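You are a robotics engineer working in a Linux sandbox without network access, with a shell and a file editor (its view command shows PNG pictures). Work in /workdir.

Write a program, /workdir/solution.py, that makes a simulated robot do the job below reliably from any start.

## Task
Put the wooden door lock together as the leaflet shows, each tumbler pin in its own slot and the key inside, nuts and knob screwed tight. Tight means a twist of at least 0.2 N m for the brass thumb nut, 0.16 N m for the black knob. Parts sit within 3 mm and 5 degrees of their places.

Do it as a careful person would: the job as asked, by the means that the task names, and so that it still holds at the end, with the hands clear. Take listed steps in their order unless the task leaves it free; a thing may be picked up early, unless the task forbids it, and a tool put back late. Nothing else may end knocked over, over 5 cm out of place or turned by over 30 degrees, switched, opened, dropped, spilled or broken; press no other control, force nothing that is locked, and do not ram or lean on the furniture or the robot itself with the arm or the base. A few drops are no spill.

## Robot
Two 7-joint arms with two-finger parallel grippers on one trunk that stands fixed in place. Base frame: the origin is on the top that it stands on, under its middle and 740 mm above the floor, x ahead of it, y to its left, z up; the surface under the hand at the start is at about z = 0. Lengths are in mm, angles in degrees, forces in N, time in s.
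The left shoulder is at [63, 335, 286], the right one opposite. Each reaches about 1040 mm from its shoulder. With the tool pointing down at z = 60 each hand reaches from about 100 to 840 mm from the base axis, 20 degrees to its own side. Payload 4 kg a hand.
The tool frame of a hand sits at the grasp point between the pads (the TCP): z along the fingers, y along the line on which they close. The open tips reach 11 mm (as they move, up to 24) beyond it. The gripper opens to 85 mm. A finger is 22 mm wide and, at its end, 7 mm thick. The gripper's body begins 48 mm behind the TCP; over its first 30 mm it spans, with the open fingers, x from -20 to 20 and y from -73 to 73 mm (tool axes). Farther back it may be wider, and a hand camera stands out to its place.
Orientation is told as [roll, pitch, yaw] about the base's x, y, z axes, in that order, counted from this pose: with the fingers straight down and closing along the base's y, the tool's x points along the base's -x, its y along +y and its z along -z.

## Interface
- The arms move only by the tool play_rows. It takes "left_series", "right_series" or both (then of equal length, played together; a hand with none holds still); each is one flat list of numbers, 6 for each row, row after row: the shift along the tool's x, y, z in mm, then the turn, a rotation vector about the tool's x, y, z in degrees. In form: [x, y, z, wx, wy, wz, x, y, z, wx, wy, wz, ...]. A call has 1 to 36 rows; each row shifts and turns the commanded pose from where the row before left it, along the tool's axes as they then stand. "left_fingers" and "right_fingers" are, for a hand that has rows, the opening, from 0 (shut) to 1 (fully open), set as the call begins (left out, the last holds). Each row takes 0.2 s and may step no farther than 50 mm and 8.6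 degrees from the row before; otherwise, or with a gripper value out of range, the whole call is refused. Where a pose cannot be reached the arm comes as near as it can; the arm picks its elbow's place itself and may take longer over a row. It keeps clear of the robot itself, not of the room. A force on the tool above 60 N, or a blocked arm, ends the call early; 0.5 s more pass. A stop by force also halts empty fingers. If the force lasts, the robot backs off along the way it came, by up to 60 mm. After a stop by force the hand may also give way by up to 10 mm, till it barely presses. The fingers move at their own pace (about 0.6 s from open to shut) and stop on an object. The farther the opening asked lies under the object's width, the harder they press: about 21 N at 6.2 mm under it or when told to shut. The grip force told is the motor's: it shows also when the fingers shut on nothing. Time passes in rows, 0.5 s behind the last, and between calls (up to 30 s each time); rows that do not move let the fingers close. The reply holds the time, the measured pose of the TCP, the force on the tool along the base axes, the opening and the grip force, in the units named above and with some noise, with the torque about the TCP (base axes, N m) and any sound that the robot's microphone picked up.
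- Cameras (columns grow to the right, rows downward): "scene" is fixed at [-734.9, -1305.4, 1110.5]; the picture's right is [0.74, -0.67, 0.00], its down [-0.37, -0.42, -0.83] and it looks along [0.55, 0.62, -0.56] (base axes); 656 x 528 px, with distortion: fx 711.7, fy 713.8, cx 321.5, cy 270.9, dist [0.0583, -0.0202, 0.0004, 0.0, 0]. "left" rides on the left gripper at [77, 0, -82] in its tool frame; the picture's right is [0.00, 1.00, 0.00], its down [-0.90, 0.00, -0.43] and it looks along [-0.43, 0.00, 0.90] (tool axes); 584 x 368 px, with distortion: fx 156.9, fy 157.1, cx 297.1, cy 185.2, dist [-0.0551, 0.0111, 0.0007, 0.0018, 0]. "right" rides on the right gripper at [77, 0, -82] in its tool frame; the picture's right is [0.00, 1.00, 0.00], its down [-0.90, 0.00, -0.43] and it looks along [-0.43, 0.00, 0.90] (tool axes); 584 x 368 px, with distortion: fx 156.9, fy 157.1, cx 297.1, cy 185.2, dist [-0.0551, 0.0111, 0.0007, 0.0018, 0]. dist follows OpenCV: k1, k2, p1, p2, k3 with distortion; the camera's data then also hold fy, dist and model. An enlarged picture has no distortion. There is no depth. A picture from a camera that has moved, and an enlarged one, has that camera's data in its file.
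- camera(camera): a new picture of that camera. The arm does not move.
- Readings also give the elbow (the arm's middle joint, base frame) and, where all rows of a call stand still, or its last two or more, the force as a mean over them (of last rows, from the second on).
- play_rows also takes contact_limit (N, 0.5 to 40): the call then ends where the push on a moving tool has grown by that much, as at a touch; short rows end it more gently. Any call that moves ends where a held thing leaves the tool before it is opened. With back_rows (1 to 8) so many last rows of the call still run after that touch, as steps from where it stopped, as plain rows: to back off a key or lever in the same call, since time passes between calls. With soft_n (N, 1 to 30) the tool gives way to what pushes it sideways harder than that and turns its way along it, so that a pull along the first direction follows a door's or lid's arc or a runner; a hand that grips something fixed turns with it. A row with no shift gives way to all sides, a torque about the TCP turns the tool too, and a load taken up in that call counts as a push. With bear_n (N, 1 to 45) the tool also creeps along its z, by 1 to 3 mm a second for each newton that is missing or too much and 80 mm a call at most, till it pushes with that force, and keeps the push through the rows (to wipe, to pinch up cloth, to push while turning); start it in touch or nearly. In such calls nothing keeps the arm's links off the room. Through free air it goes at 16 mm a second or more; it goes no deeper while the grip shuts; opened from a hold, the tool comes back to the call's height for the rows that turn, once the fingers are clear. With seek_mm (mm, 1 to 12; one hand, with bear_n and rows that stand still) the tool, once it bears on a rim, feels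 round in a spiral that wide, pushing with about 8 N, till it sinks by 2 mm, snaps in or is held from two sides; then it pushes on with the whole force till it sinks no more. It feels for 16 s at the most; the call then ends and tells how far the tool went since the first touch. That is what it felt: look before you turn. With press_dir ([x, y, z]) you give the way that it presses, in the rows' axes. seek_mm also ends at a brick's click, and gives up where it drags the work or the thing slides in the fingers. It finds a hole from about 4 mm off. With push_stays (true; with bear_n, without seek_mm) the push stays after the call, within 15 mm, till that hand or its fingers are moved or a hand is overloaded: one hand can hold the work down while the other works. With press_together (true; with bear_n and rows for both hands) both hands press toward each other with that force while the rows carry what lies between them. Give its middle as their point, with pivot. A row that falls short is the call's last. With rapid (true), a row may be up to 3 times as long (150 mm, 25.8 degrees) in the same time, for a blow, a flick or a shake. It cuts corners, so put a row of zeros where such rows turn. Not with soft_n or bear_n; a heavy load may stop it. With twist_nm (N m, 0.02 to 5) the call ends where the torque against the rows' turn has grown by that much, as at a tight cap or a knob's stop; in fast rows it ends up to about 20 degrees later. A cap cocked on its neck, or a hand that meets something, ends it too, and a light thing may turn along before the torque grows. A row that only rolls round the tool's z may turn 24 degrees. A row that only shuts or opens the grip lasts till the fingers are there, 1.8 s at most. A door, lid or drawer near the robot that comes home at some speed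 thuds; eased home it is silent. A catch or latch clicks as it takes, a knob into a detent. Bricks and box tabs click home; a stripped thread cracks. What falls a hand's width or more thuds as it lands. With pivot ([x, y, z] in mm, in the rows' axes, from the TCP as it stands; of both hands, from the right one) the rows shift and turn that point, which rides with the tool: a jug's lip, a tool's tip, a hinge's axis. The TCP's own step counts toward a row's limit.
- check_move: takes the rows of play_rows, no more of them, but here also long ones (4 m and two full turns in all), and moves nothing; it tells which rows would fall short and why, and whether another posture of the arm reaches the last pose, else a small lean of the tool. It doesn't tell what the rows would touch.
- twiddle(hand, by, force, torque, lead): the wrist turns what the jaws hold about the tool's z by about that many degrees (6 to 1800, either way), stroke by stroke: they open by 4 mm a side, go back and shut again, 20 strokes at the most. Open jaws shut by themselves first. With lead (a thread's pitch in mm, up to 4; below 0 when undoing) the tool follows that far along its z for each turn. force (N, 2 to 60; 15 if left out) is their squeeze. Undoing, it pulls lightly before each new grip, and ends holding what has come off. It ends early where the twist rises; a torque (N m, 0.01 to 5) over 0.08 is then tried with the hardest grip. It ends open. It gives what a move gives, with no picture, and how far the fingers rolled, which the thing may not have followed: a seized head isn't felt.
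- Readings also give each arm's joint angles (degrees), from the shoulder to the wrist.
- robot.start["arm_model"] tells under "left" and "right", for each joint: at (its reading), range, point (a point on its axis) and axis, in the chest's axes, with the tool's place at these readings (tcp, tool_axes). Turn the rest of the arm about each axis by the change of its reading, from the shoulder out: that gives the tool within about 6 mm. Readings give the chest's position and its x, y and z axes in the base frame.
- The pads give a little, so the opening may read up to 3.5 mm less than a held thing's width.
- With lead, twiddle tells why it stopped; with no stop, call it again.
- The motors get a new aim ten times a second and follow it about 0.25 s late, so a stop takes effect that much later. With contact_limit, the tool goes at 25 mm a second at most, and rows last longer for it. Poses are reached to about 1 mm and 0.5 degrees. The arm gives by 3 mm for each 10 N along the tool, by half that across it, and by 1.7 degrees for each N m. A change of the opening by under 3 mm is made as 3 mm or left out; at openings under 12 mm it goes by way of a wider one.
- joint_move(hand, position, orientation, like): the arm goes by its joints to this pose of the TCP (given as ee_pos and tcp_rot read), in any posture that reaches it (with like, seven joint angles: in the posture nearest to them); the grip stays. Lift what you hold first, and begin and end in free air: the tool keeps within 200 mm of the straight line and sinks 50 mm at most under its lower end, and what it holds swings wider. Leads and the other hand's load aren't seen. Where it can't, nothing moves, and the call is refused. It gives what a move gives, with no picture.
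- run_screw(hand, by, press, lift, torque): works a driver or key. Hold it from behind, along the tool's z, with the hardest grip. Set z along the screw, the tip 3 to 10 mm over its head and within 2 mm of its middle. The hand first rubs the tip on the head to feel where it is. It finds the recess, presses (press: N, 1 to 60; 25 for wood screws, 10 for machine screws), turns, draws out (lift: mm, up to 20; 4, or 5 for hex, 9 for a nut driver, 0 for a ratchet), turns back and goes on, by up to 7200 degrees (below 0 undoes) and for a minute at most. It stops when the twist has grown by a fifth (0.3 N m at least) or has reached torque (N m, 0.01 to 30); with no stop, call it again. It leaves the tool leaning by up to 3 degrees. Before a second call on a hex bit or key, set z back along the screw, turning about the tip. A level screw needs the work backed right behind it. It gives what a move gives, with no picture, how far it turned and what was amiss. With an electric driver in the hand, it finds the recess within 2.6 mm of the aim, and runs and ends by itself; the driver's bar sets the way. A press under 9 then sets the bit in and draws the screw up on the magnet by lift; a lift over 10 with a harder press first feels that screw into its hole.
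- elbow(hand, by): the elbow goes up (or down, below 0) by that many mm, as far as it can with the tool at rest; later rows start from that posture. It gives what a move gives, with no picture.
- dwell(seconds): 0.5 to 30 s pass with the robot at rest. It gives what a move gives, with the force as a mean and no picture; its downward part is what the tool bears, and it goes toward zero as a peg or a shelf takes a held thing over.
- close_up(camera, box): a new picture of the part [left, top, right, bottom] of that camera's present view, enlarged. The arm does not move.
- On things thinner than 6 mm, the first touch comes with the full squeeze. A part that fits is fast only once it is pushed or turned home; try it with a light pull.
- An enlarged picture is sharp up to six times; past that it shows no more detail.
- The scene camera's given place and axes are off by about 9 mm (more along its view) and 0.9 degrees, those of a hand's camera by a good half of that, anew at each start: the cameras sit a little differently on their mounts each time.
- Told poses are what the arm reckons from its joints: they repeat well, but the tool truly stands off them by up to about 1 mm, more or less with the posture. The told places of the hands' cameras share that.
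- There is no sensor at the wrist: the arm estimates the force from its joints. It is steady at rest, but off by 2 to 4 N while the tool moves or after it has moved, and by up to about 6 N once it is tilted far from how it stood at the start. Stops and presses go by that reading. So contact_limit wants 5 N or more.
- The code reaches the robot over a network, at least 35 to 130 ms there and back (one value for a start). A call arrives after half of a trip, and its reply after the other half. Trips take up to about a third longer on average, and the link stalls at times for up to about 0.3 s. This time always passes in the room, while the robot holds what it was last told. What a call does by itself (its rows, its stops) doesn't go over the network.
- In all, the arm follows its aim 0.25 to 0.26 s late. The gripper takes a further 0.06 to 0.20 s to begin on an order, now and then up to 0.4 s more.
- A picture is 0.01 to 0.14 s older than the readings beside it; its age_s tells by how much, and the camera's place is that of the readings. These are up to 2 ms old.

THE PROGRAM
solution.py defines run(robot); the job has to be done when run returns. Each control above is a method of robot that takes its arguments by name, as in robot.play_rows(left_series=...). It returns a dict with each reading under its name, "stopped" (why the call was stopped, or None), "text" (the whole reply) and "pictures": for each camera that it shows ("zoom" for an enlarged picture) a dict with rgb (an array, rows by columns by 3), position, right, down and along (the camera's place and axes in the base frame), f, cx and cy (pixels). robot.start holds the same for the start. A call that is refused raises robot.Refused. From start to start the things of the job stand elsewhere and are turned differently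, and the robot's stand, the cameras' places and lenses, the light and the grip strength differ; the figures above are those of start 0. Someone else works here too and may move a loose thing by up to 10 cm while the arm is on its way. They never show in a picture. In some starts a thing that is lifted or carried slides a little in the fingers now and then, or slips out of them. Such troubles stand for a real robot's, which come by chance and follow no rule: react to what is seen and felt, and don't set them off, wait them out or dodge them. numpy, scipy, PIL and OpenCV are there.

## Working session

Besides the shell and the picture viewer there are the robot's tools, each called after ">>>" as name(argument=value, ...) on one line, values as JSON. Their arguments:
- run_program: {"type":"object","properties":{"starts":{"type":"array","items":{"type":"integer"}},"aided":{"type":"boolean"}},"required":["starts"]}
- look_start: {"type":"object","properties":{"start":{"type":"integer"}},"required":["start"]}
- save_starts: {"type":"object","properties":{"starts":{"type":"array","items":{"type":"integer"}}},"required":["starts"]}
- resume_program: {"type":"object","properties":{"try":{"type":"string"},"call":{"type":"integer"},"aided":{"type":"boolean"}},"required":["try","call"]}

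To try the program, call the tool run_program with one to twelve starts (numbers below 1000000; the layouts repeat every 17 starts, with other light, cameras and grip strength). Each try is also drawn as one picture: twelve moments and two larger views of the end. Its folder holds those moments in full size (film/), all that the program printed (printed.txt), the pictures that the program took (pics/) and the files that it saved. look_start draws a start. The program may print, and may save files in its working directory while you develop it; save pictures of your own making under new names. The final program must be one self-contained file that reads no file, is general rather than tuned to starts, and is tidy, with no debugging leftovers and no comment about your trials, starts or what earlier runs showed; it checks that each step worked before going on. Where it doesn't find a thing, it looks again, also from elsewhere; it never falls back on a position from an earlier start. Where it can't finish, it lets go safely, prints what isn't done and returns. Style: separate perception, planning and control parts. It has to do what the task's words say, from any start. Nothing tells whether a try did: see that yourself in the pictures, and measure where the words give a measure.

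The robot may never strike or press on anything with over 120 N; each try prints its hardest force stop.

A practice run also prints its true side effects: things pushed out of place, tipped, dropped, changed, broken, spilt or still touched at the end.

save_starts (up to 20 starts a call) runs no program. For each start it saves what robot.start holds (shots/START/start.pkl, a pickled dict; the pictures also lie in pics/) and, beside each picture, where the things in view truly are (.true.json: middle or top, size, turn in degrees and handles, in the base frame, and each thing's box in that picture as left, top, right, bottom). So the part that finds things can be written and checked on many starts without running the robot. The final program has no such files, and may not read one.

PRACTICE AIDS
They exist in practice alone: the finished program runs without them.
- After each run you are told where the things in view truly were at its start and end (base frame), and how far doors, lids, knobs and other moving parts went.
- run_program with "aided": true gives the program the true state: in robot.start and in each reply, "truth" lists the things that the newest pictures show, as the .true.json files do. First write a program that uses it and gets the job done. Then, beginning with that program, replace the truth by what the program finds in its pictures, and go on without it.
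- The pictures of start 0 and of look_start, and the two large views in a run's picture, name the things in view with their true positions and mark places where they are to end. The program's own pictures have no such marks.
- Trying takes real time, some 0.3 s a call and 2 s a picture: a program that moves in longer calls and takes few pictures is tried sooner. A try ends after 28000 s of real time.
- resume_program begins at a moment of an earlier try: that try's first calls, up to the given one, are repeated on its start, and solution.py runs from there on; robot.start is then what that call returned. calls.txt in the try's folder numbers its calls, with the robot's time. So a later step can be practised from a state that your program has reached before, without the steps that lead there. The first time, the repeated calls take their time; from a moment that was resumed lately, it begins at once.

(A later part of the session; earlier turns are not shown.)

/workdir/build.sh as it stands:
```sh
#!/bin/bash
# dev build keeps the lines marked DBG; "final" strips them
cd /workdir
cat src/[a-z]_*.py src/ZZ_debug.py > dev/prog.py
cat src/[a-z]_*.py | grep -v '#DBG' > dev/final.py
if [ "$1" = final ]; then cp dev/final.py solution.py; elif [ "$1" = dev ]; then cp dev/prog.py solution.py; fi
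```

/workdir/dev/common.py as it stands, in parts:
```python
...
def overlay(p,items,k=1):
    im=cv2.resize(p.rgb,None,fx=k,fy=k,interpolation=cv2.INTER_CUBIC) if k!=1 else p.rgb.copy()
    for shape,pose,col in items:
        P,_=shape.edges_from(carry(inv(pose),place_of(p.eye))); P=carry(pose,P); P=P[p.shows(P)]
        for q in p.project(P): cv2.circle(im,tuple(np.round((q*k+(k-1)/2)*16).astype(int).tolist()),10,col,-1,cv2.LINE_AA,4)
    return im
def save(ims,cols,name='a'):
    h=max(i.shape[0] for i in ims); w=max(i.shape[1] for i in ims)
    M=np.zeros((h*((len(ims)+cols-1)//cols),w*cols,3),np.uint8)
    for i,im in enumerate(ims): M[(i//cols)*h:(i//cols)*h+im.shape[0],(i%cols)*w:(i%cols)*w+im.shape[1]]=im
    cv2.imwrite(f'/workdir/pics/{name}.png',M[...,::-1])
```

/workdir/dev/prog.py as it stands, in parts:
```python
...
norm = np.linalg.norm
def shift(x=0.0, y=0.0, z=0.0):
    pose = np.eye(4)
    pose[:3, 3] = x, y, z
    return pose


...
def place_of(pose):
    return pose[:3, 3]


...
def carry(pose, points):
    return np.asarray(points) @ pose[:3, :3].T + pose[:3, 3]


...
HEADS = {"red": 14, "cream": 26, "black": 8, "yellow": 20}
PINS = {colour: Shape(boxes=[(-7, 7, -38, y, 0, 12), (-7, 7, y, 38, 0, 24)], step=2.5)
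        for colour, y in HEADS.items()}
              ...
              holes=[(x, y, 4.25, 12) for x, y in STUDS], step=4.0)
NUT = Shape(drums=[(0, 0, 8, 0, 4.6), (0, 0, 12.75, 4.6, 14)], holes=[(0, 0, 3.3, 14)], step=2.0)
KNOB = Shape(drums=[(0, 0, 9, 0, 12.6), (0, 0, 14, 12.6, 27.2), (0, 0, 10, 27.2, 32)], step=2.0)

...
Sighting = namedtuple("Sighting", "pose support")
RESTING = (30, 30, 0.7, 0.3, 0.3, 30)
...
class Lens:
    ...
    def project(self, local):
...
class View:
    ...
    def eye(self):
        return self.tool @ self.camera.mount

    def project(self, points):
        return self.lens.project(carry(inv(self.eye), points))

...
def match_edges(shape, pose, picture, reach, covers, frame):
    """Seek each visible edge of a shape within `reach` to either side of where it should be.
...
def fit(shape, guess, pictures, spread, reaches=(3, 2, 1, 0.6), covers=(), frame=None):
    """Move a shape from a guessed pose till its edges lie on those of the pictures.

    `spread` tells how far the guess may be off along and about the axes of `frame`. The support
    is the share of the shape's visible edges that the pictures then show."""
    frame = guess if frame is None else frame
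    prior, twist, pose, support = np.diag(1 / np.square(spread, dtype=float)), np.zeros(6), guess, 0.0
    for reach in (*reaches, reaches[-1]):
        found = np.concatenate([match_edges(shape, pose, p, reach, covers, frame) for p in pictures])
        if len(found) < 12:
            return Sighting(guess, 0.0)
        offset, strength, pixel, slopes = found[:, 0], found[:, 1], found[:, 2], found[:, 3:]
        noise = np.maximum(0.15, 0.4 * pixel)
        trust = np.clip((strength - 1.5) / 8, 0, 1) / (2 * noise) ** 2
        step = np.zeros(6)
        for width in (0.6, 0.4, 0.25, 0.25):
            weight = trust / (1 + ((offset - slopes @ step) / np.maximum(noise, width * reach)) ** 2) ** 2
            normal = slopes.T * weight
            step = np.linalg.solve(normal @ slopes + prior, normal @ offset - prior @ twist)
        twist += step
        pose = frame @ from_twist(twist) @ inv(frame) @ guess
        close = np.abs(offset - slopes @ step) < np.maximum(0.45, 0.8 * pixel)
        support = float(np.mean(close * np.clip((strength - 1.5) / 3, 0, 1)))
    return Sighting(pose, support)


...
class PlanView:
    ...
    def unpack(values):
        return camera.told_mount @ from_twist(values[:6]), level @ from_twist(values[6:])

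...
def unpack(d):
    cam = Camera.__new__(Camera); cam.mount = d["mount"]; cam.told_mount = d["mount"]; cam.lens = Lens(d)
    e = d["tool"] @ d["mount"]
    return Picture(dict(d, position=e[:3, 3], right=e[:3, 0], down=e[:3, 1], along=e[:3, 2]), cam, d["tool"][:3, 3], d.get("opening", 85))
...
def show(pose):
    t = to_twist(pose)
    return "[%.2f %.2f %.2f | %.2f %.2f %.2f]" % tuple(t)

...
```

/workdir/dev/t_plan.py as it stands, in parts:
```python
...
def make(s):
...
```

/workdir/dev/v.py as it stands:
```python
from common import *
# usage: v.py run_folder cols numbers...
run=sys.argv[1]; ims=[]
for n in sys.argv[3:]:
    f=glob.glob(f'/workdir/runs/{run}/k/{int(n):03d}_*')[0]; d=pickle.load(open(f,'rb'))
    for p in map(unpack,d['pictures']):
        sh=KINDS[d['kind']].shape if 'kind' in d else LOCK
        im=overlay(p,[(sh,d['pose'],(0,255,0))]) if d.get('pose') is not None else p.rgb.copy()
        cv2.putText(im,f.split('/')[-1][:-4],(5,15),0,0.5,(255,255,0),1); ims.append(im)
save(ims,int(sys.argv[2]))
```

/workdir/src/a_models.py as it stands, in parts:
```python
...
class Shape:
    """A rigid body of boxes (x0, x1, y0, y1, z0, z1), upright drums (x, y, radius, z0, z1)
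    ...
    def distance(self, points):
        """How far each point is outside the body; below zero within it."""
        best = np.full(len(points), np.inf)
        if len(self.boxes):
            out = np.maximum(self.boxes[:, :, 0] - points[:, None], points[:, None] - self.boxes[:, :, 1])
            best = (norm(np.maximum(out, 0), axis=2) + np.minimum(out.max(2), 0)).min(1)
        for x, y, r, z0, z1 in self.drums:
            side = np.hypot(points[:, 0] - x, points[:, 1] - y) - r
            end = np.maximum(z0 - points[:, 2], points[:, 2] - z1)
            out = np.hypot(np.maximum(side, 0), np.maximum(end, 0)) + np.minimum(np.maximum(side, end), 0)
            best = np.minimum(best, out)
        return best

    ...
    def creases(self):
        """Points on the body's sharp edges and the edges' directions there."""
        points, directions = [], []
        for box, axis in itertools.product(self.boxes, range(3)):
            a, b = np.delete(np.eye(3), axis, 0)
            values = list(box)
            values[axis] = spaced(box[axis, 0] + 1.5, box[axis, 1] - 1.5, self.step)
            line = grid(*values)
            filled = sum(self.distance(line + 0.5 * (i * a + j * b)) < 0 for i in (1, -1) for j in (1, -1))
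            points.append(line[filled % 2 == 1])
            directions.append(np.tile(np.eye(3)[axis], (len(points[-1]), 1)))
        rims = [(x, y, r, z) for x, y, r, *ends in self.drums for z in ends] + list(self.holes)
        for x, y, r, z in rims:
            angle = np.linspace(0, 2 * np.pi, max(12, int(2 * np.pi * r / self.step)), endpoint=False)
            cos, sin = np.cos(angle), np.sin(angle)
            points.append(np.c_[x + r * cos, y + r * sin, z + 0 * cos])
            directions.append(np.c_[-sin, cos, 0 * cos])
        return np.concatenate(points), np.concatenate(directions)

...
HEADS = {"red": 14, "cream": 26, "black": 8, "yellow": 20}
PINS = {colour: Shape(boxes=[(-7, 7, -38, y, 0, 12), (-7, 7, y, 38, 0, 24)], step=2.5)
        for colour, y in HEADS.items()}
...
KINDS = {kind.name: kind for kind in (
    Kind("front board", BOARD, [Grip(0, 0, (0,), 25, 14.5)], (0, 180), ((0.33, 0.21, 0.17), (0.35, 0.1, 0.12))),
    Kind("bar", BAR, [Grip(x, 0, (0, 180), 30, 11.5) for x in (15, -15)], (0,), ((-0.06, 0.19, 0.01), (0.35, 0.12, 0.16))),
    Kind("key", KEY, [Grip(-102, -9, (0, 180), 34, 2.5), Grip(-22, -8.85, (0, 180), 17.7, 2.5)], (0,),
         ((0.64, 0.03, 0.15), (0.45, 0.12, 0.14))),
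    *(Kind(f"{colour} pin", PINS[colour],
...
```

```bash
cd /workdir/runs; grep -v kept 015_start9/log.txt | awk '$1>760' | cut -c1-150 | head -60; grep -h gripped 015_*/log.txt | awk '{print $4,$5}' | tr '\n' ';'; grep -v kept 015_start7/log.txt | awk '$1>590 && $1<800' | grep -E "play|tight|CHECK|rest|over" | cut -c1-250
```

```text
  764.7 #440   play right stopped in row 5 (right hand): the torque grew by the amount asked; the commanded pose is now the measured one [2.4, 0.9, 1.
  765.9 #441 rest [-0.02, 0.53, 0.08]
  765.9 #441 tight? 1800 0.46
  768.7 #443 over [-0.02, 0.09, -0.04]
  769.7 #444 open [-0.02, 0.09, -0.01]
  773.9 #449 CHECK nut [0.61 -0.34 1.00 | -0.19 -0.20 -0.00] 0.99
  773.9 #449 PLAN nut right  tilt 0.0 18.63 45.5 35.5 [120, 120]
  781.2 #453 resting nut [0.08 -1.42 0.01 | -0.05 0.00 0.05] 0.99
  784.8 #456 resting nut [0.25 -0.06 -0.02 | -0.05 0.04 0.05] 0.96
  786.1 #457 gripped 25.2 40.9
  786.1 #458 held nut [0.05 0.09 -0.01 | 0.01 -0.06 -0.00] 1.0 25.2
  787.5 #459   play right stopped in row 5 (right hand): the held thing left the tool; the commanded pose is now the measured one [0.4, 0.0, -0.1] [0.
  787.5 #459 SETBACK the right arm was stopped: stopped in row 5 (right hand): the held thing left the tool; the commanded pose is now the measured on
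  791.6 #463 stock nut [489.49 -312.63 0.02 | -0.01 0.01 -90.04] 0.79
  791.6 #463 PLAN nut right  tilt 0.0 18.22 45.5 35.5 [120, 120]
  798.5 #466 resting nut [0.42 -0.00 -0.30 | -0.04 -0.00 -0.03] 0.65
  802.1 #469 resting nut [0.25 1.28 -0.19 | -0.03 -0.03 -0.20] 0.52
  803.9 #470 gripped 25.2 41.0
  803.9 #471 held nut [-1.72 0.08 4.82 | -0.01 -0.37 -0.00] 0.82 25.2
  805.7 #473 held nut [-1.74 0.05 4.85 | -0.00 -0.28 -0.00] 0.86 25.2
  809.6 #476 held nut [-0.02 0.01 0.03 | -0.01 0.01 -0.00] 0.85 25.2
  809.6 #477 lockfit [0.21 -0.41 0.61 | 0.01 0.05 -0.16] 0.9
  809.6 #477 off [-0.24 -0.54 30.12 | 0.04 -0.13 0.21]
  810.9 #479 held nut [-0.04 -0.00 0.04 | -0.01 0.00 -0.00] 0.86 25.2
  810.9 #480 lockfit [0.44 -0.49 0.47 | 0.02 0.02 -0.14] 0.96
  810.9 #480 off [-0.08 -0.29 15.79 | -0.08 -0.11 0.19]
  815.6 #483 down False [0.22 -0.15 -2.11 | -0.08 -0.11 0.09] [0.0, 0.1, 0.0]
  815.6 #484 held nut [0.01 0.02 0.04 | -0.00 0.01 -0.00] 1.0 25.2
  815.6 #484 seated [0.21 -0.13 -2.15 | -0.08 -0.09 0.09]
  819.4 #485   play right None [0.7, 0.1, -0.2] [-0.09, 0.34, 0.04] 25.2
  829.6 #490   play right None [-0.2, -2.7, 1.7] [0.03, 0.27, 0.0] 24.1
  840.4 #495   play right None [-0.3, 0.4, 0.7] [-0.13, 0.15, -0.12] 24.1
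  852.0 #500   play right None [-0.1, -0.7, 0.0] [-0.12, -0.01, -0.05] 24.1
  862.9 #505   play right None [0.3, -0.3, -0.7] [-0.11, 0.19, -0.04] 24.1
  873.6 #510   play right None [-0.3, -3.0, -0.4] [-0.24, 0.06, -0.08] 24.5
  884.1 #515   play right None [0.0, -3.3, 1.4] [-0.02, 0.17, -0.14] 24.1
  894.7 #520   play right None [-0.8, -1.5, -0.1] [0.02, -0.03, 0.01] 24.1
  905.3 #525   play right None [0.2, -2.0, 0.6] [-0.01, 0.12, 0.07] 24.5
  915.6 #530   play right None [1.1, -2.6, 0.2] [-0.16, 0.33, 0.01] 25.6
  925.8 #535   play right None [1.2, -1.9, -0.1] [-0.01, 0.18, 0.0] 25.6
  937.6 #540   play right None [0.6, -4.4, 1.1] [-0.15, 0.35, -0.06] 24.1
  948.8 #545   play right None [0.1, -3.6, 0.9] [-0.16, 0.27, -0.06] 24.1
  959.8 #550   play right None [0.5, -2.4, 1.2] [-0.2, 0.27, -0.01] 24.5
  969.9 #555   play right None [0.4, -3.8, 1.1] [-0.07, 0.26, -0.06] 24.1
  980.5 #560   play right None [0.7, -3.0, 0.7] [-0.08, 0.4, -0.11] 24.1
  990.9 #565   play right None [0.3, -1.8, -0.1] [0.0, 0.07, -0.09] 24.1
 1001.3 #570   play right None [-0.2, -2.3, 0.8] [0.01, 0.21, -0.1] 24.5
 1011.9 #575   play right None [0.2, -2.8, 1.6] [-0.05, 0.32, -0.01] 24.5
 1023.4 #580   play right None [-0.2, -3.2, -0.2] [-0.05, 0.3, -0.02] 24.1
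 1033.6 #585   play right None [0.5, -2.5, 1.0] [-0.03, 0.32, -0.07] 24.1
 1044.1 #590   play right None [0.0, -4.8, 0.4] [0.09, 0.24, -0.1] 24.1
 1055.6 #595   play right None [0.4, -0.7, 0.1] [-0.26, 0.2, -0.05] 25.2
 1066.0 #600   play right None [-0.5, -1.9, 1.3] [-0.09, 0.09, 0.03] 25.9
 1076.3 #605   play right None [0.5, -1.5, 0.2] [-0.05, 0.16, -0.06] 24.1
 1083.3 #609 SETBACK the nut doesn't get tight [286.20 -51.60 86.00 | 23.65 178.41 0.31] 25.6
 1083.3 #609 FAILED the nut doesn't get tight
30.0 20.8;29.9 26.1;13.9 25.5;13.9 25.6;13.9 25.9;13.9 25.8;34.0 26.0;28.7 25.9;26.0 26.0;30.0 36.8;14.0 36.9;14.0 36.9;30.0 27.9;14.0 28.3;14.0 27.4;29.9 26.2;14.0 25.6;14.0 25.7;14.0 26.0;14.0 26.0;34.1 26.0;26.0 25.9;23.9 25.4;23.9 26.1;23.9 26.2;23.9 25.8;27.6 25.8;29.9 40.3;14.0 40.4;14.0 40.3;14.0 40.4;14.0 40.3;14.0 40.9;33.8 41.1;25.9 41.2;25.6 40.3;25.2 40.3;24.1 40.4;25.2 40.9;25.2 41.0;  595.2 #370   play right None [-12.0, -3.6, 0.8] [0.06, 0.33, 0.04] 23.9
  608.2 #375   play right None [-13.5, -8.7, 0.9] [0.42, 0.54, 0.05] 23.9
  622.0 #380   play right None [-13.7, -5.7, 1.6] [0.17, 0.68, 0.09] 23.9
  635.4 #385   play right stopped in row 14 (right hand): the torque grew by the amount asked; the commanded pose is now the measured one [0.5, -0.9, 1.9] [-0.06, 0.26, 0.05] 23.9
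  636.5 #386 rest [-0.04, 0.26, 0.04]
  636.5 #386 tight? 1764 1.52
  639.2 #388 over [0.26, 0.13, -0.01]
  644.2 #394 CHECK nut [0.66 -1.51 1.75 | -0.19 -0.24 0.00] 1.0
  650.8 #397 resting nut [0.02 -0.39 -0.06 | -0.05 0.01 0.02] 0.99
  654.2 #400 resting nut [-0.07 -0.03 0.00 | -0.06 0.02 0.08] 0.99
  663.4 #412   play right stopped in row 4 (right hand): the force on the tool changed by as much as was asked; the commanded pose now lies on the row's line, as far along as the tool got [1.0, -0.8, -1.1] [0.11, 0.36, -0.11] 23.9
  669.7 #422   play right stopped in row 3 (right hand): the force on the tool changed by as much as was asked; the commanded pose now lies on the row's line, as far along as the tool got [1.1, -1.0, 1.1] [0.23, 0.4, 0.06] 23.9
  673.3 #424   play right None [0.2, 1.3, -0.1] [0.23, 0.24, 0.05] 23.9
  684.8 #429   play right None [-2.5, -5.7, 0.3] [0.32, 0.33, -0.05] 23.9
  697.2 #434   play right None [-1.5, -5.1, 1.6] [0.17, 0.1, -0.01] 23.9
  710.9 #439   play right None [-3.3, -3.6, 0.7] [0.02, -0.02, -0.12] 23.9
  722.9 #444   play right None [0.2, -5.3, 1.7] [0.27, 0.54, -0.06] 23.9
  733.5 #449   play right None [-2.3, -4.4, 1.0] [0.02, 0.03, -0.09] 23.9
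  744.1 #454   play right None [-2.5, -3.3, 0.2] [-0.11, 0.14, -0.05] 23.9
  754.9 #459   play right None [-0.6, -4.3, -0.6] [0.25, 0.28, -0.1] 23.9
  766.3 #464   play right None [-0.6, -4.9, -1.6] [0.29, 0.13, -0.06] 23.9
  777.9 #469   play right None [-1.2, -4.3, -1.4] [0.07, 0.24, -0.12] 23.9
  786.1 #474   play right stopped in row 4 (right hand): the torque grew by the amount asked; the commanded pose is now the measured one [-1.0, -2.0, 1.5] [0.16, -0.03, -0.43] 23.9
  787.2 #475 rest [0.08, 0.27, -0.3]
  787.2 #475 tight? 2520 0.0
  789.9 #477 over [0.13, 0.1, -0.04]
  794.9 #483 CHECK nut [0.42 0.80 -0.64 | 0.19 -0.61 -0.00] 0.99
  799.6 #486 resting nut [-0.52 -1.10 0.17 | -0.05 0.02 -0.02] 0.96
```

```bash
cd /workdir/dev; ls ../runs/015_start9/k | tail -16 | tr '\n' ' '; python v.py 015_start9 3 $(ls ../runs/015_start9/k | tail -14 | cut -c1-3 | sed -n '2p;5p;6p;7p;10p;14p')
```

```text
104_lockfit.pkl 105_held.pkl 106_check.pkl 107_resting.pkl 108_resting.pkl 109_held.pkl 110_stock.pkl 111_resting.pkl 112_resting.pkl 113_held.pkl 114_held.pkl 115_held.pkl 116_lockfit.pkl 117_held.pkl 118_lockfit.pkl 119_held.pkl 
```

View /workdir/pics/a.png

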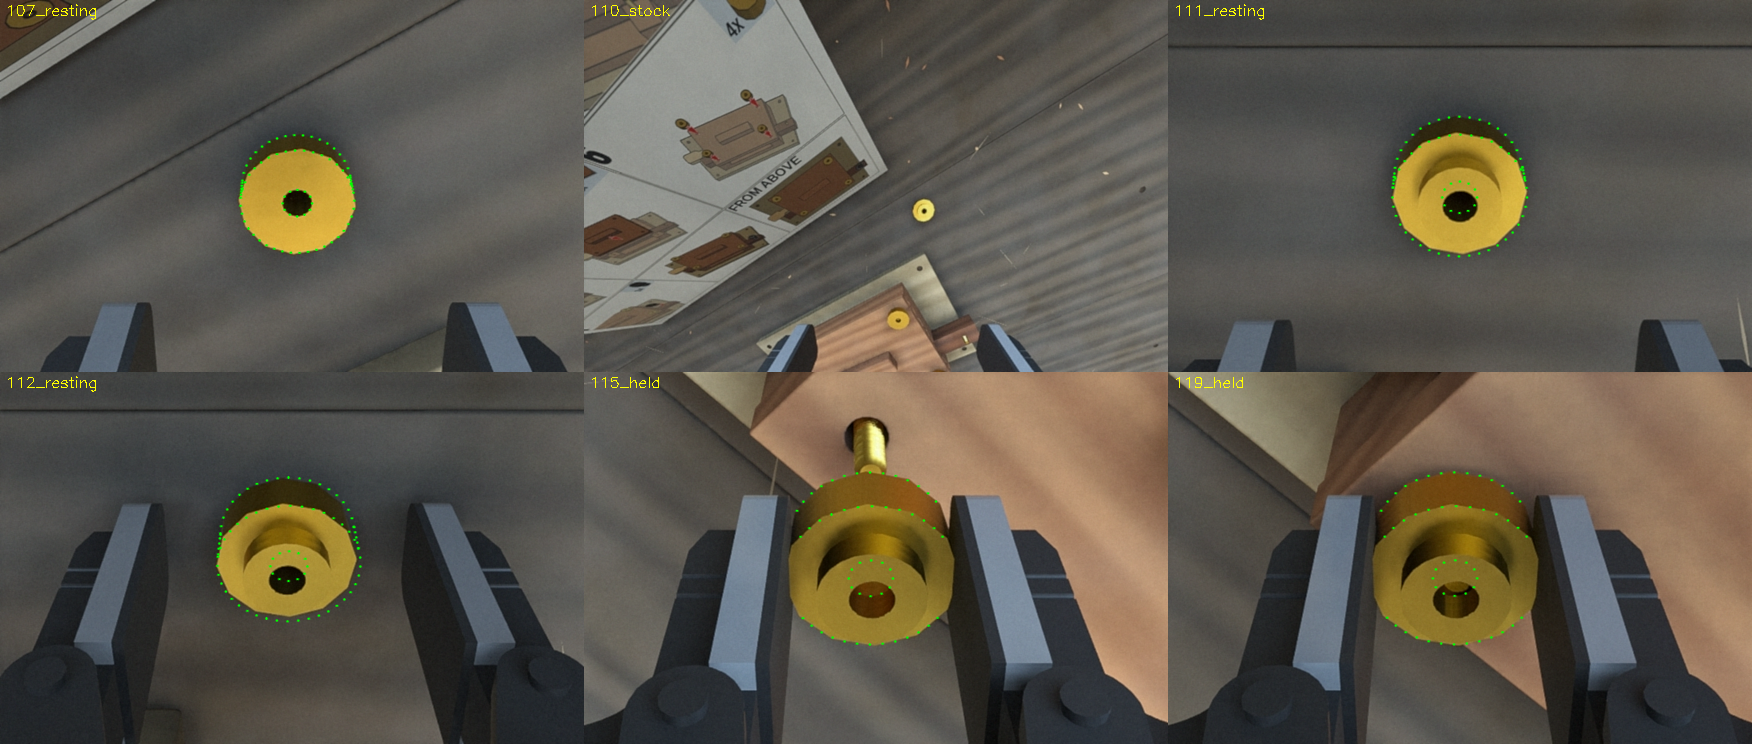

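```bash
cd /workdir; python - <<'E'
import re
s=open('src/a_models.py').read()
s=s.replace('''        rims = [(x, y, r, z) for x, y, r, *ends in self.drums for z in ends] + list(self.holes)
''','''        rims = [(x, y, r, z) for x, y, r, *ends in self.drums for z in ends
                if not any(wider > r and z in faces for _, _, wider, *faces in self.drums)] + list(self.holes)
''')
s=s.replace('''        for x, y, r, z0, z1 in self.drums:
            off = eye[:2] - (x, y)
            half =''','''        for x, y, r, z0, z1 in self.drums[self.drums[:, 4] - self.drums[:, 3] > 6]:
            off = eye[:2] - (x, y)
            half =''')
open('src/a_models.py','w').write(s)
E
./build.sh; cd dev; cat > t_param.py <<'E'
from common import *
from scipy.optimize import minimize
def load(names):
    out=[]
    for f in sorted(glob.glob('/workdir/runs/015_*/k/*_held.pkl')+glob.glob('/workdir/runs/015_*/k/*_resting.pkl')):
        d=pickle.load(open(f,'rb'))
        if d['kind'] in names:
            p=unpack(d['pictures'][0]); s=fit(KINDS[d['kind']].shape,d['pose'],[p],(1,1,1,1,1,1),(1,.6))
            if s.support>(0.5 if 'knob' in names else 0.8): out.append((d['kind'],p,s.pose))
    return out
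def score(make,v,data):
    t=[]
    for k,p,pose in data:
        sh=make(k,v); s=fit(sh,pose,[p],(3,3,3,1,1,1),(1.2,.8,.5))
        m=match_edges(sh,s.pose,p,0.6,(),s.pose)
        t.append(np.mean(np.clip((m[:,1]-1.5)/3,0,1)*np.exp(-(m[:,0]/0.2)**2)))
    return np.mean(t)
def tune(names,make,v,n=10):
    data=load(names); data=data[::max(1,len(data)//n)]; v=np.array(v,float); best=score(make,v,data); print(names,len(data),v,best)
    for st in (0.6,0.3,0.15):
        go=True
        while go:
            go=False
            for i in range(len(v)):
                for sg in (1,-1):
                    w=v.copy(); w[i]+=sg*st; s=score(make,w,data)
                    if s>best+1e-3: v,best,go=w,s,True; break
    print('  ->',v,best)
w=sys.argv[1]
if w=='knob': tune(['knob'],lambda k,v:Shape(drums=[(0,0,v[0],0,v[1]),(0,0,14,v[1],v[2]),(0,0,v[3],v[2],v[4])],step=2.),[9,16,27,10,32])
if w=='pin': tune([c+' pin' for c in PINS],lambda k,v:Shape(boxes=[(-7,7,-v[3],HEADS[k[:-4]]+v[2],0,v[0]),(-7,7,HEADS[k[:-4]]+v[2],v[3],0,v[1])],step=2.5),[12,24,0,38],16)
if w=='nut': tune(['nut'],lambda k,v:Shape(drums=[(0,0,8,0,v[0]),(0,0,12.75,v[0],14)],holes=[(0,0,v[1],14)],step=2.),[4.6,3.3])
E
(python t_param.py knob; python t_param.py nut) & python t_param.py pin; wait
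```

```text
['red pin', 'cream pin', 'black pin', 'yellow pin'] 18 [12. 24.  0. 38.] 0.8416725945389028
  -> [11.7 24.   0.  38. ] 0.8482767535846639
['knob'] 17 [ 9. 16. 27. 10. 32.] 0.48324155325021806
  -> [ 9.9  16.45 28.05 10.15 32.  ] 0.7750065387855273
['nut'] 11 [4.6 3.3] 0.7294939323441295
  -> [5.2  3.15] 0.7780503029208454
```

```bash
cd /workdir/dev; cat > t_knob.py <<'E'
from common import *
ims=[]
for sh in (Shape(drums=[(0,0,9.9,0,16.45),(0,0,14,16.45,28),(0,0,10.1,28,32)],step=2.),):
  for n in (129,130,133,153):
    d=pickle.load(open(glob.glob(f'/workdir/runs/015_start7/k/{n:03d}_*')[0],'rb')); p=unpack(d['pictures'][0])
    s=fit(sh,d['pose'],[p],(5,5,5,.3,.3,1),(4,3,2,1,.6)); print(show(s.pose),s.support)
    c=p.project(carry(d['pose'],[(0,0,16)]))[0].astype(int)
    p.rgb=(np.clip(p.rgb/130,0,1)**0.7*255).astype(np.uint8)
    im=overlay(p,[(sh,s.pose,(255,0,0))],2)
    ims.append(im[max(0,2*c[1]-250):2*c[1]+250,2*c[0]-220:2*c[0]+220])
save(ims,4)
E
python t_knob.py
```

```text
[618.98 127.09 -1.58 | -0.14 0.13 -89.94] 0.97856006422017
[618.53 127.20 -0.49 | -0.08 0.04 -90.12] 0.9220336434619675
[315.37 -385.38 91.58 | -1.66 0.30 165.24] 0.9392017091529956
[313.57 -386.04 52.77 | 1.12 0.09 164.97] 0.8783318498147227
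```

View /workdir/pics/a.png

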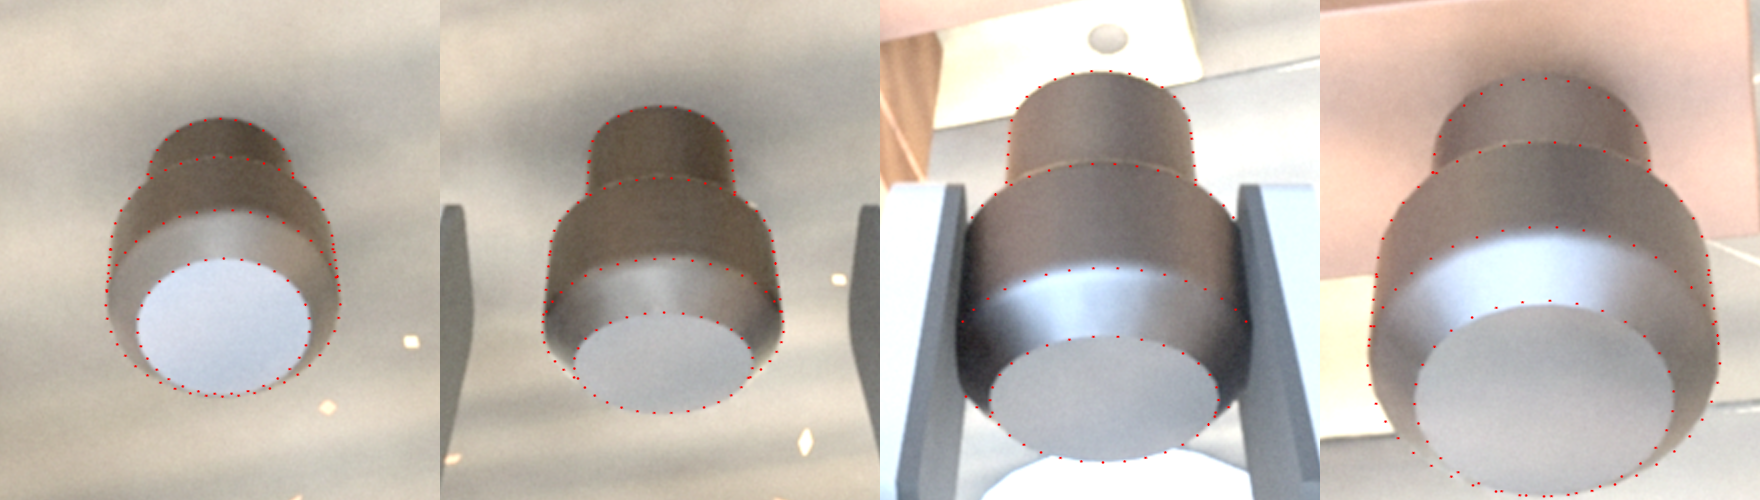

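```bash
cd /workdir; python - <<'E'
s=open('src/a_models.py').read()
s=s.replace('''NUT = Shape(drums=[(0, 0, 8, 0, 4.6), (0, 0, 12.75, 4.6, 14)], holes=[(0, 0, 3.3, 14)], step=2.0)
KNOB = Shape(drums=[(0, 0, 9, 0, 12.6), (0, 0, 14, 12.6, 27.2), (0, 0, 10, 27.2, 32)], step=2.0)''',
'''NUT = Shape(drums=[(0, 0, 8, 0, 5), (0, 0, 12.75, 5, 14)], holes=[(0, 0, 3.15, 0), (0, 0, 3.15, 14)], step=2.0)
KNOB = Shape(drums=[(0, 0, 9.9, 0, 16.3), (0, 0, 14, 16.3, 28), (0, 0, 10, 28, 32)], holes=[(0, 0, 2.7, 0)], step=2.0)''')
s=s.replace("(-7, 7, -38, y, 0, 12), (-7, 7, y, 38, 0, 24)","(-7, 7, -38, y, 0, 11.8), (-7, 7, y, 38, 0, 24)")
open('src/a_models.py','w').write(s)
s=open('src/b_perception.py').read()
s=s.replace('''        support = float(np.mean(close * np.clip((strength - 1.5) / 3, 0, 1)))
    return Sighting(pose, support)
''','''    return Sighting(pose, support_of(close * np.clip((strength - 1.5) / 3, 0, 1), slopes[:, :3]))


def support_of(shown, normals):
    """How well edges bear a pose out: from the share that is shown, over all and in the weakest direction."""
    share, slack = shown.mean(), 3 * np.eye(3)
    weakest = eigh(normals.T * shown @ normals + share * slack, normals.T @ normals + slack, eigvals_only=True)[0]
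    return float(np.sqrt(share * max(weakest, 0)))
''')
s=s.replace("prior, twist, pose, support = np.diag(1 / np.square(spread, dtype=float)), np.zeros(6), guess, 0.0","prior, twist, pose = np.diag(1 / np.square(spread, dtype=float)), np.zeros(6), guess")
open('src/b_perception.py','w').write(s)
s=open('src/a_models.py').read()
s=s.replace("from scipy.optimize import","from scipy.linalg import eigh\nfrom scipy.optimize import")
open('src/a_models.py','w').write(s)
E
./build.sh; cd dev; cat > t_sup.py <<'E'
from common import *
import prog
R={}
last=[None]
orig=prog.support_of
def spy(shown,normals):
    s=orig(shown,normals); last[0]=(shown.mean(),s*s/max(shown.mean(),1e-9),s); return s
prog.support_of=spy
for f in sorted(glob.glob('/workdir/runs/015_*/k/*_resting.pkl')):
    d=pickle.load(open(f,'rb')); k=KINDS[d['kind']]; p=unpack(d['pictures'][0])
    s=fit(k.shape,d['pose'],[p],RESTING,(3,1.5,.7),(),shift(*place_of(d['pose']))); t=last[0]
    axis=X if k.name in('bar','key','front board') else Y
    w=[]
    for dd in (-30,-15,15,30,60):
        g=d['pose']@shift(*(dd*axis)); s2=fit(k.shape,g,[p],RESTING,(6,3,1.5,.7),(),shift(*place_of(g)))
        if norm(place_of(s2.pose)-place_of(s.pose))>4 and s2.support: w.append(last[0])
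    print(f[14:-12],k.name,np.round(t,2),'false',np.round(np.max(w,0),2) if w else '')
E
python t_sup.py | awk 'NR%2==1'
```

```text
015_start0/k/002 bar [0.44 0.2  0.3 ] false [0.66 0.47 0.56]
015_start1/k/002 bar [0.9  0.77 0.83] false [0.76 0.33 0.49]
015_start1/k/012 red pin [0.97 0.88 0.93] false [0.69 0.44 0.5 ]
015_start1/k/022 cream pin [0.98 0.9  0.94] false [0.64 0.54 0.58]
015_start1/k/032 black pin [0.8  0.72 0.76] false [0.62 0.46 0.5 ]
015_start1/k/042 yellow pin [0.96 0.78 0.87] false [0.73 0.4  0.53]
015_start1/k/052 key [0.89 0.65 0.76] false [0.63 0.32 0.43]
015_start1/k/062 front board [0.89 0.73 0.81] false [0.58 0.23 0.34]
015_start1/k/065 front board [0.87 0.79 0.83] false [0.5  0.2  0.31]
015_start12/k/002 bar [0.93 0.77 0.85] false [0.86 0.47 0.64]
015_start12/k/012 red pin [0.99 0.99 0.99] false [0.74 0.46 0.54]
015_start12/k/022 cream pin [0.96 0.74 0.84] false [0.73 0.41 0.48]
015_start12/k/032 black pin [0.35 0.23 0.29] false [0.52 0.39 0.42]
015_start3/k/003 bar [0.93 0.83 0.88] false [0.86 0.58 0.65]
015_start3/k/013 red pin [1. 1. 1.] false [0.65 0.37 0.47]
015_start3/k/023 cream pin [0.96 0.85 0.9 ] false [0.66 0.37 0.48]
015_start3/k/028 cream pin [0.75 0.49 0.61] false [0.6  0.34 0.45]
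015_start3/k/030 cream pin [0.73 0.48 0.59] false [0.59 0.33 0.44]
015_start3/k/032 cream pin [0.66 0.6  0.63] false [0.51 0.3  0.39]
015_start3/k/034 cream pin [0.57 0.25 0.37] false [0.48 0.21 0.31]
015_start3/k/036 cream pin [0.71 0.49 0.59] false [0.61 0.33 0.45]
015_start7/k/002 bar [0.95 0.89 0.92] false [0.86 0.52 0.67]
015_start7/k/012 red pin [0.97 0.88 0.93] false [0.57 0.37 0.43]
015_start7/k/022 cream pin [1. 1. 1.] false [0.75 0.37 0.51]
015_start7/k/032 black pin [0.89 0.81 0.85] false [0.61 0.43 0.49]
015_start7/k/042 yellow pin [0.94 0.74 0.83] false [0.68 0.51 0.53]
015_start7/k/052 key [0.86 0.76 0.81] false [0.68 0.34 0.48]
015_start7/k/062 front board [0.82 0.79 0.8 ] false [0.52 0.12 0.25]
015_start7/k/072 nut [0.95 0.91 0.93] false [0.16 0.1  0.13]
015_start7/k/092 nut [0.99 0.97 0.98] false [0.17 0.13 0.15]
015_start7/k/102 nut [0.99 0.97 0.98] false [0.13 0.09 0.11]
015_start7/k/117 nut [0.98 0.95 0.96] false [0.14 0.1  0.11]
015_start7/k/127 knob [0.86 0.81 0.83] false [0.17 0.05 0.09]
015_start7/k/130 knob [0.91 0.86 0.88] false [0.23 0.18 0.21]
015_start9/k/003 bar [0.98 0.95 0.97] false [0.87 0.57 0.69]
015_start9/k/013 red pin [1. 1. 1.] false [0.49 0.38 0.42]
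015_start9/k/023 cream pin [0.98 0.92 0.95] false [0.72 0.37 0.51]
015_start9/k/033 black pin [0.97 0.96 0.97] false [0.47 0.39 0.42]
015_start9/k/043 yellow pin [1. 1. 1.] false [0.59 0.37 0.47]
015_start9/k/048 yellow pin [1. 1. 1.] false [0.57 0.38 0.44]
015_start9/k/058 key [0.85 0.62 0.73] false [0.59 0.32 0.41]
015_start9/k/068 front board [0.88 0.77 0.82] false [0.54 0.14 0.24]
015_start9/k/078 nut [0.96 0.92 0.94] false [0.39 0.26 0.31]
015_start9/k/088 nut [1. 1. 1.] false [0.44 0.29 0.36]
015_start9/k/098 nut [1. 1. 1.] false [0.25 0.2  0.23]
015_start9/k/108 nut [0.95 0.91 0.93] false [0.32 0.27 0.29]
015_start9/k/112 nut [0.55 0.42 0.48] false [0.26 0.18 0.21]
```

```bash
cd /workdir/runs; grep -v kept 015_start1/log.txt | awk '$1>295' | cut -c1-260; tail -22 015_start1/calls.txt | cut -c1-120; cat ../shots/1/pics/000_*.true.json | python -c "
import json,sys,re
for m in re.finditer(r'\"name\": \"(lock front board|lock leaflet)\".*?\"tilt\"',sys.stdin.read(),re.S): print(re.sub(r'\s+',' ',m.group(0)))" | sort -u; cd ../dev; python v.py 015_start1 3 62 63 65 66 67 68
```

```text
  296.7 #178 held key [0.37 0.13 -0.09 | 0.02 0.05 -0.48] 0.85 34.0
  303.4 #181 held key [0.35 -0.16 -0.43 | -0.01 -3.97 0.34] 0.85 34.0
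  303.4 #182 lockfit [0.13 -0.93 0.26 | 0.11 -0.04 0.01] 0.98
  303.4 #182 off [-0.17 0.11 49.41 | -0.26 4.07 -0.39]
  305.1 #184 held key [0.04 0.05 0.05 | -0.00 -0.04 -0.00] 0.85 34.0
  305.1 #185 lockfit [0.06 -0.84 0.04 | 0.08 -0.06 0.01] 0.95
  305.1 #185 off [-0.34 0.22 17.15 | 0.15 -0.07 0.04]
  309.7 #188 down False [-0.15 0.18 0.49 | 0.15 -0.37 0.14] [-0.1, 0.0, 4.3]
  309.7 #189 held key [0.05 0.08 0.02 | -0.01 -0.05 -0.01] 0.83 34.0
  309.7 #189 seated [-0.10 0.11 0.38 | 0.13 -0.32 0.15]
  314.9 #194 CHECK key [-0.18 -0.13 -0.31 | -0.11 0.40 0.03] 0.89
  314.9 #194 PLAN front board left  tilt 55.0 27.7 85 35 None
  325.1 #198 resting front board [-0.41 0.11 -0.05 | 0.06 0.03 -0.09] 0.9
  328.5 #201 resting front board [-0.29 0.14 0.09 | 0.01 0.05 0.07] 0.91
  330.1 #202 gripped 28.7 25.9
  330.1 #202 SETBACK the fingers didn't close on the front board [924.10 -63.50 46.10 | 135.19 -51.40 71.51] 28.7
  336.1 #206 gone front board 0.32
  336.1 #206 stock front board [930.57 -72.96 -0.41 | -0.15 -0.18 133.20] 0.85
  336.1 #206 PLAN front board left  tilt 55.0 28.13 45 35 None
  341.4 #209 resting front board [0.35 -0.25 -0.04 | 0.17 0.07 -0.29] 0.87
  345.0 #212 resting front board [-0.41 0.59 0.08 | -0.19 0.04 0.41] 0.81
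  346.3 #213 gripped 26.0 26.0
  346.3 #214 held front board [0.08 0.05 0.09 | 0.01 -0.00 -0.08] 0.88 26.0
  348.5 #215   play left stopped in row 5 (left hand): the arm was blocked; the commanded pose is now the measured one [0.8, -1.9, -2.3] [-0.04, 0.33, 0.19] 26.0
  348.5 #215 SETBACK the left arm was stopped: stopped in row 5 (left hand): the arm was blocked; the commanded pose is now the measured one [908.30 -58.20 53.70 | 133.31 -56.69 64.35] 26.0
  348.5 #215 FAILED the left arm was stopped: stopped in row 5 (left hand): the arm was blocked; the commanded pose is now the measured one
194 315.0 s close_up
195 320.5 s joint_move
196 323.9 s joint_move
197 325.1 s play_rows
198 325.1 s close_up
199 326.1 s play_rows
200 328.5 s play_rows
201 328.6 s close_up
202 330.1 s play_rows
203 331.3 s play_rows
204 333.1 s play_rows
205 336.1 s joint_move
206 336.2 s close_up
207 340.2 s joint_move
208 341.4 s play_rows
209 341.5 s close_up
210 342.6 s play_rows
211 345.0 s play_rows
212 345.1 s close_up
213 346.3 s play_rows
214 346.4 s close_up
215 348.5 s play_rows
"name": "lock front board", "centre": [933.0, -72.0, 15.0], "size": [210.0, 150.0, 29.0], "yaw": 115.0, "tilt"
"name": "lock leaflet", "centre": [481.0, 313.0, 133.0], "size": [420.0, 193.0, 265.0], "yaw": 1.0, "tilt"Traceback (most recent call last):
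  File "/workdir/dev/v.py", line 5, in <module>
    f=glob.glob(f'/workdir/runs/{run}/k/{int(n):03d}_*')[0]; d=pickle.load(open(f,'rb'))
      ~~~~~~~~~~~~~~~~~~~~~~~~~~~~~~~~~~~~~~~~~~~~~~~~~~^^^
IndexError: list index out of range
```

View /workdir/runs/015_start1/film.png

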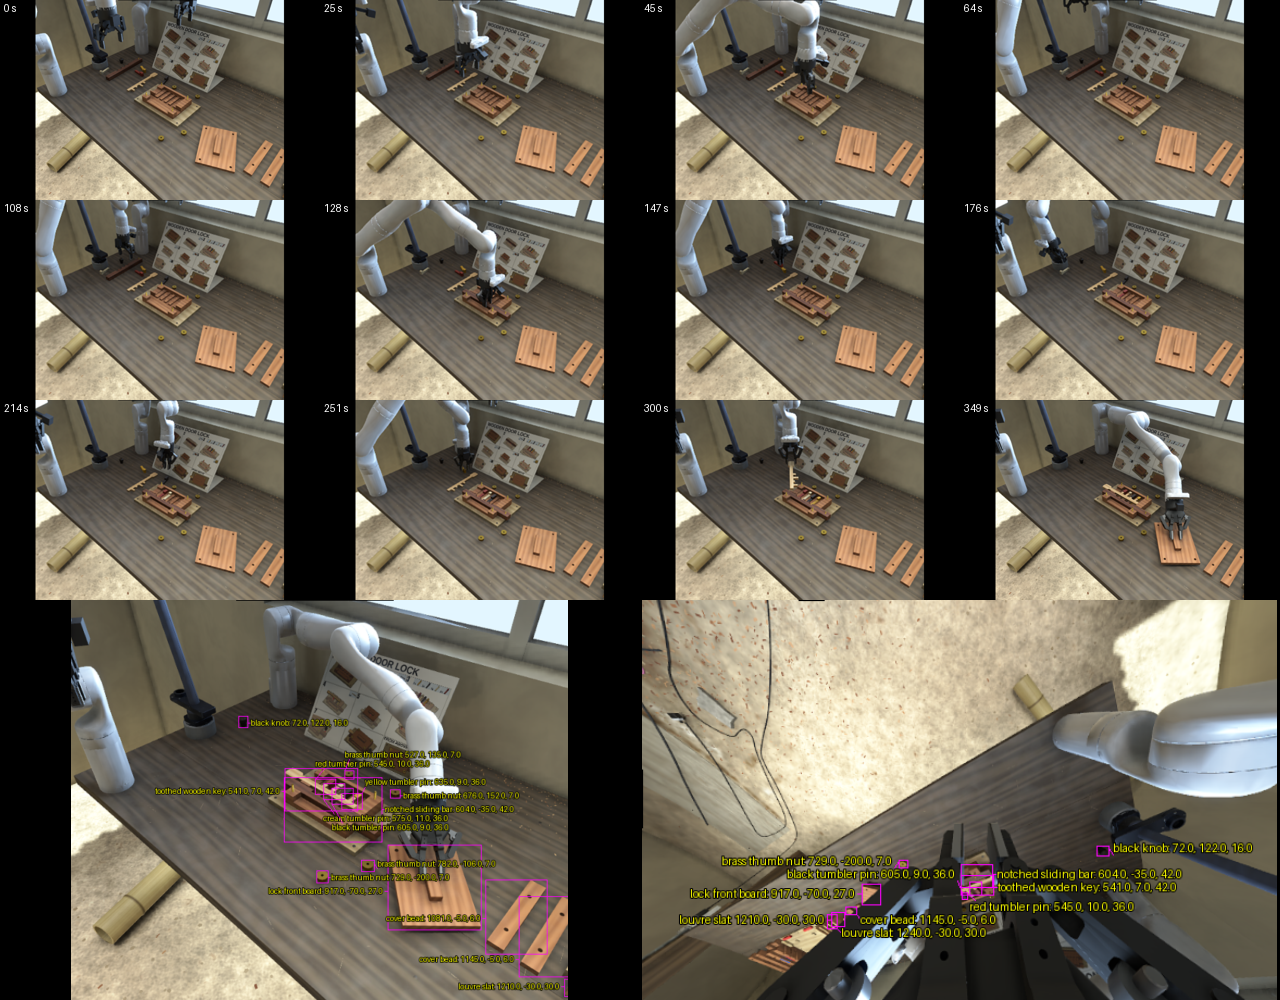

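```bash
cd /workdir; cat > solution.py <<'E'
import numpy as np
from scipy.spatial.transform import Rotation
def run(robot):
    r=robot.start
    def sh(r): print(r['time_s'],r['left_ee_pos'],r['left_tcp_rot'],r['left_joint angles'],r['left_elbow'],r['left_wrist_force'],r['stopped'])
    sh(r)
    R=Rotation.from_euler('xyz',r['left_tcp_rot'],degrees=True).as_matrix()@np.diag([-1,1,-1])
    up=R.T@[0,0,1]
    print(robot.check_move(left_series=list(np.r_[16*up,0,0,0])*4)['text'][:500])
    for i in range(4):
        r=robot.play_rows(left_series=list(np.r_[4*up,0,0,0])*4); sh(r)
E
```

```text
(no output)
```

>>> resume_program(try="015_start1", call=213)

```text
start 1: the program ran to its end; ended at 353 s after 5 calls; force stops 0; side effects: lock front is still touched; picture: runs/016_start1/film.png
truly, at the start (base frame, mm): notched sliding bar middle [162.0, 78.0, 18.0], turned 94.0 degrees; red tumbler pin middle [263.0, 105.0, 12.0], turned -95.0 degrees; cream tumbler pin middle [80.0, -24.0, 12.0], turned -169.0 degrees; black tumbler pin middle [444.0, 145.0, 12.0], turned 14.0 degrees; yellow tumbler pin middle [249.0, 154.0, 12.0], turned -114.0 degrees; toothed wooden key middle [359.0, 53.0, 6.0], turned -90.0 degrees; lock front board middle [933.0, -72.0, 15.0], turned 115.0 degrees; brass thumb nut middle [676.0, 152.0, 7.0], turned -80.0 degrees; brass thumb nut middle [527.0, 135.0, 7.0], turned -27.0 degrees; brass thumb nut middle [729.0, -200.0, 7.0], turned -138.0 degrees; brass thumb nut middle [782.0, -106.0, 7.0], turned 98.0 degrees; black knob middle [72.0, 122.0, 16.0], turned -59.0 degrees; lock leaflet middle [481.0, 313.0, 133.0], turned 1.0 degrees
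truly, at the end (base frame, mm): notched sliding bar middle [604.0, -35.0, 42.0], turned 0.0 degrees; red tumbler pin middle [545.0, 10.0, 36.0], turned 1.0 degrees; cream tumbler pin middle [575.0, 11.0, 36.0], turned 0.0 degrees; black tumbler pin middle [605.0, 9.0, 36.0], turned 0.0 degrees; yellow tumbler pin middle [635.0, 9.0, 36.0], turned 0.0 degrees; toothed wooden key middle [541.0, 7.0, 42.0], turned 0.0 degrees; lock front board middle [922.0, -71.0, 41.0], turned 133.0 degrees; brass thumb nut middle [676.0, 152.0, 7.0], turned -80.0 degrees; brass thumb nut middle [527.0, 135.0, 7.0], turned -27.0 degrees; brass thumb nut middle [729.0, -200.0, 7.0], turned -138.0 degrees; brass thumb nut middle [782.0, -106.0, 7.0], turned 98.0 degrees; black knob middle [72.0, 122.0, 16.0], turned -59.0 degrees; cover bead middle [1081.0, -5.0, 6.0], turned 90.0 degrees; cover bead middle [1145.0, -5.0, 6.0], turned 90.0 degrees; louvre slat middle [1210.0, -30.0, 30.0], turned 166.0 degrees; louvre slat middle [1240.0, -30.0, 30.0], turned 166.0 degrees
346.3 [919.7, -61.3, 37.1] [0.2, 55.1, 133.2] [16.0, 85.8, -3.1, 23.3, -49.6, 30.6, 66.6] [465.0, 219.0, 317.0] [-0.4, -4.0, 1.1] None
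every row is in reach
347.8 [917.4, -60.7, 41.0] [0.7, 54.4, 133.7] [16.2, 85.1, -2.4, 23.8, -48.9, 31.3, 65.1] [463.8, 217.9, 322.0] [-0.3, -3.2, -2.8] None
349.7 [914.5, -59.9, 46.3] [1.3, 53.7, 134.1] [16.2, 83.9, -2.2, 25.0, -48.2, 31.8, 64.0] [462.9, 217.8, 330.9] [-0.1, -4.1, -3.4] stopped in row 4 (left hand): the arm was blocked; the commanded pose is now the measured one
351.1 [911.0, -58.9, 46.9] [2.1, 52.9, 134.8] [16.3, 83.4, -1.7, 25.4, -47.6, 32.5, 62.7] [462.9, 218.0, 334.0] [0.2, -2.8, -3.1] None
352.5 [911.6, -59.5, 63.3] [2.1, 52.9, 134.8] [16.4, 82.0, -1.1, 25.6, -47.0, 33.4, 61.3] [461.0, 217.0, 344.9] [0.1, -3.3, -3.2] None
```

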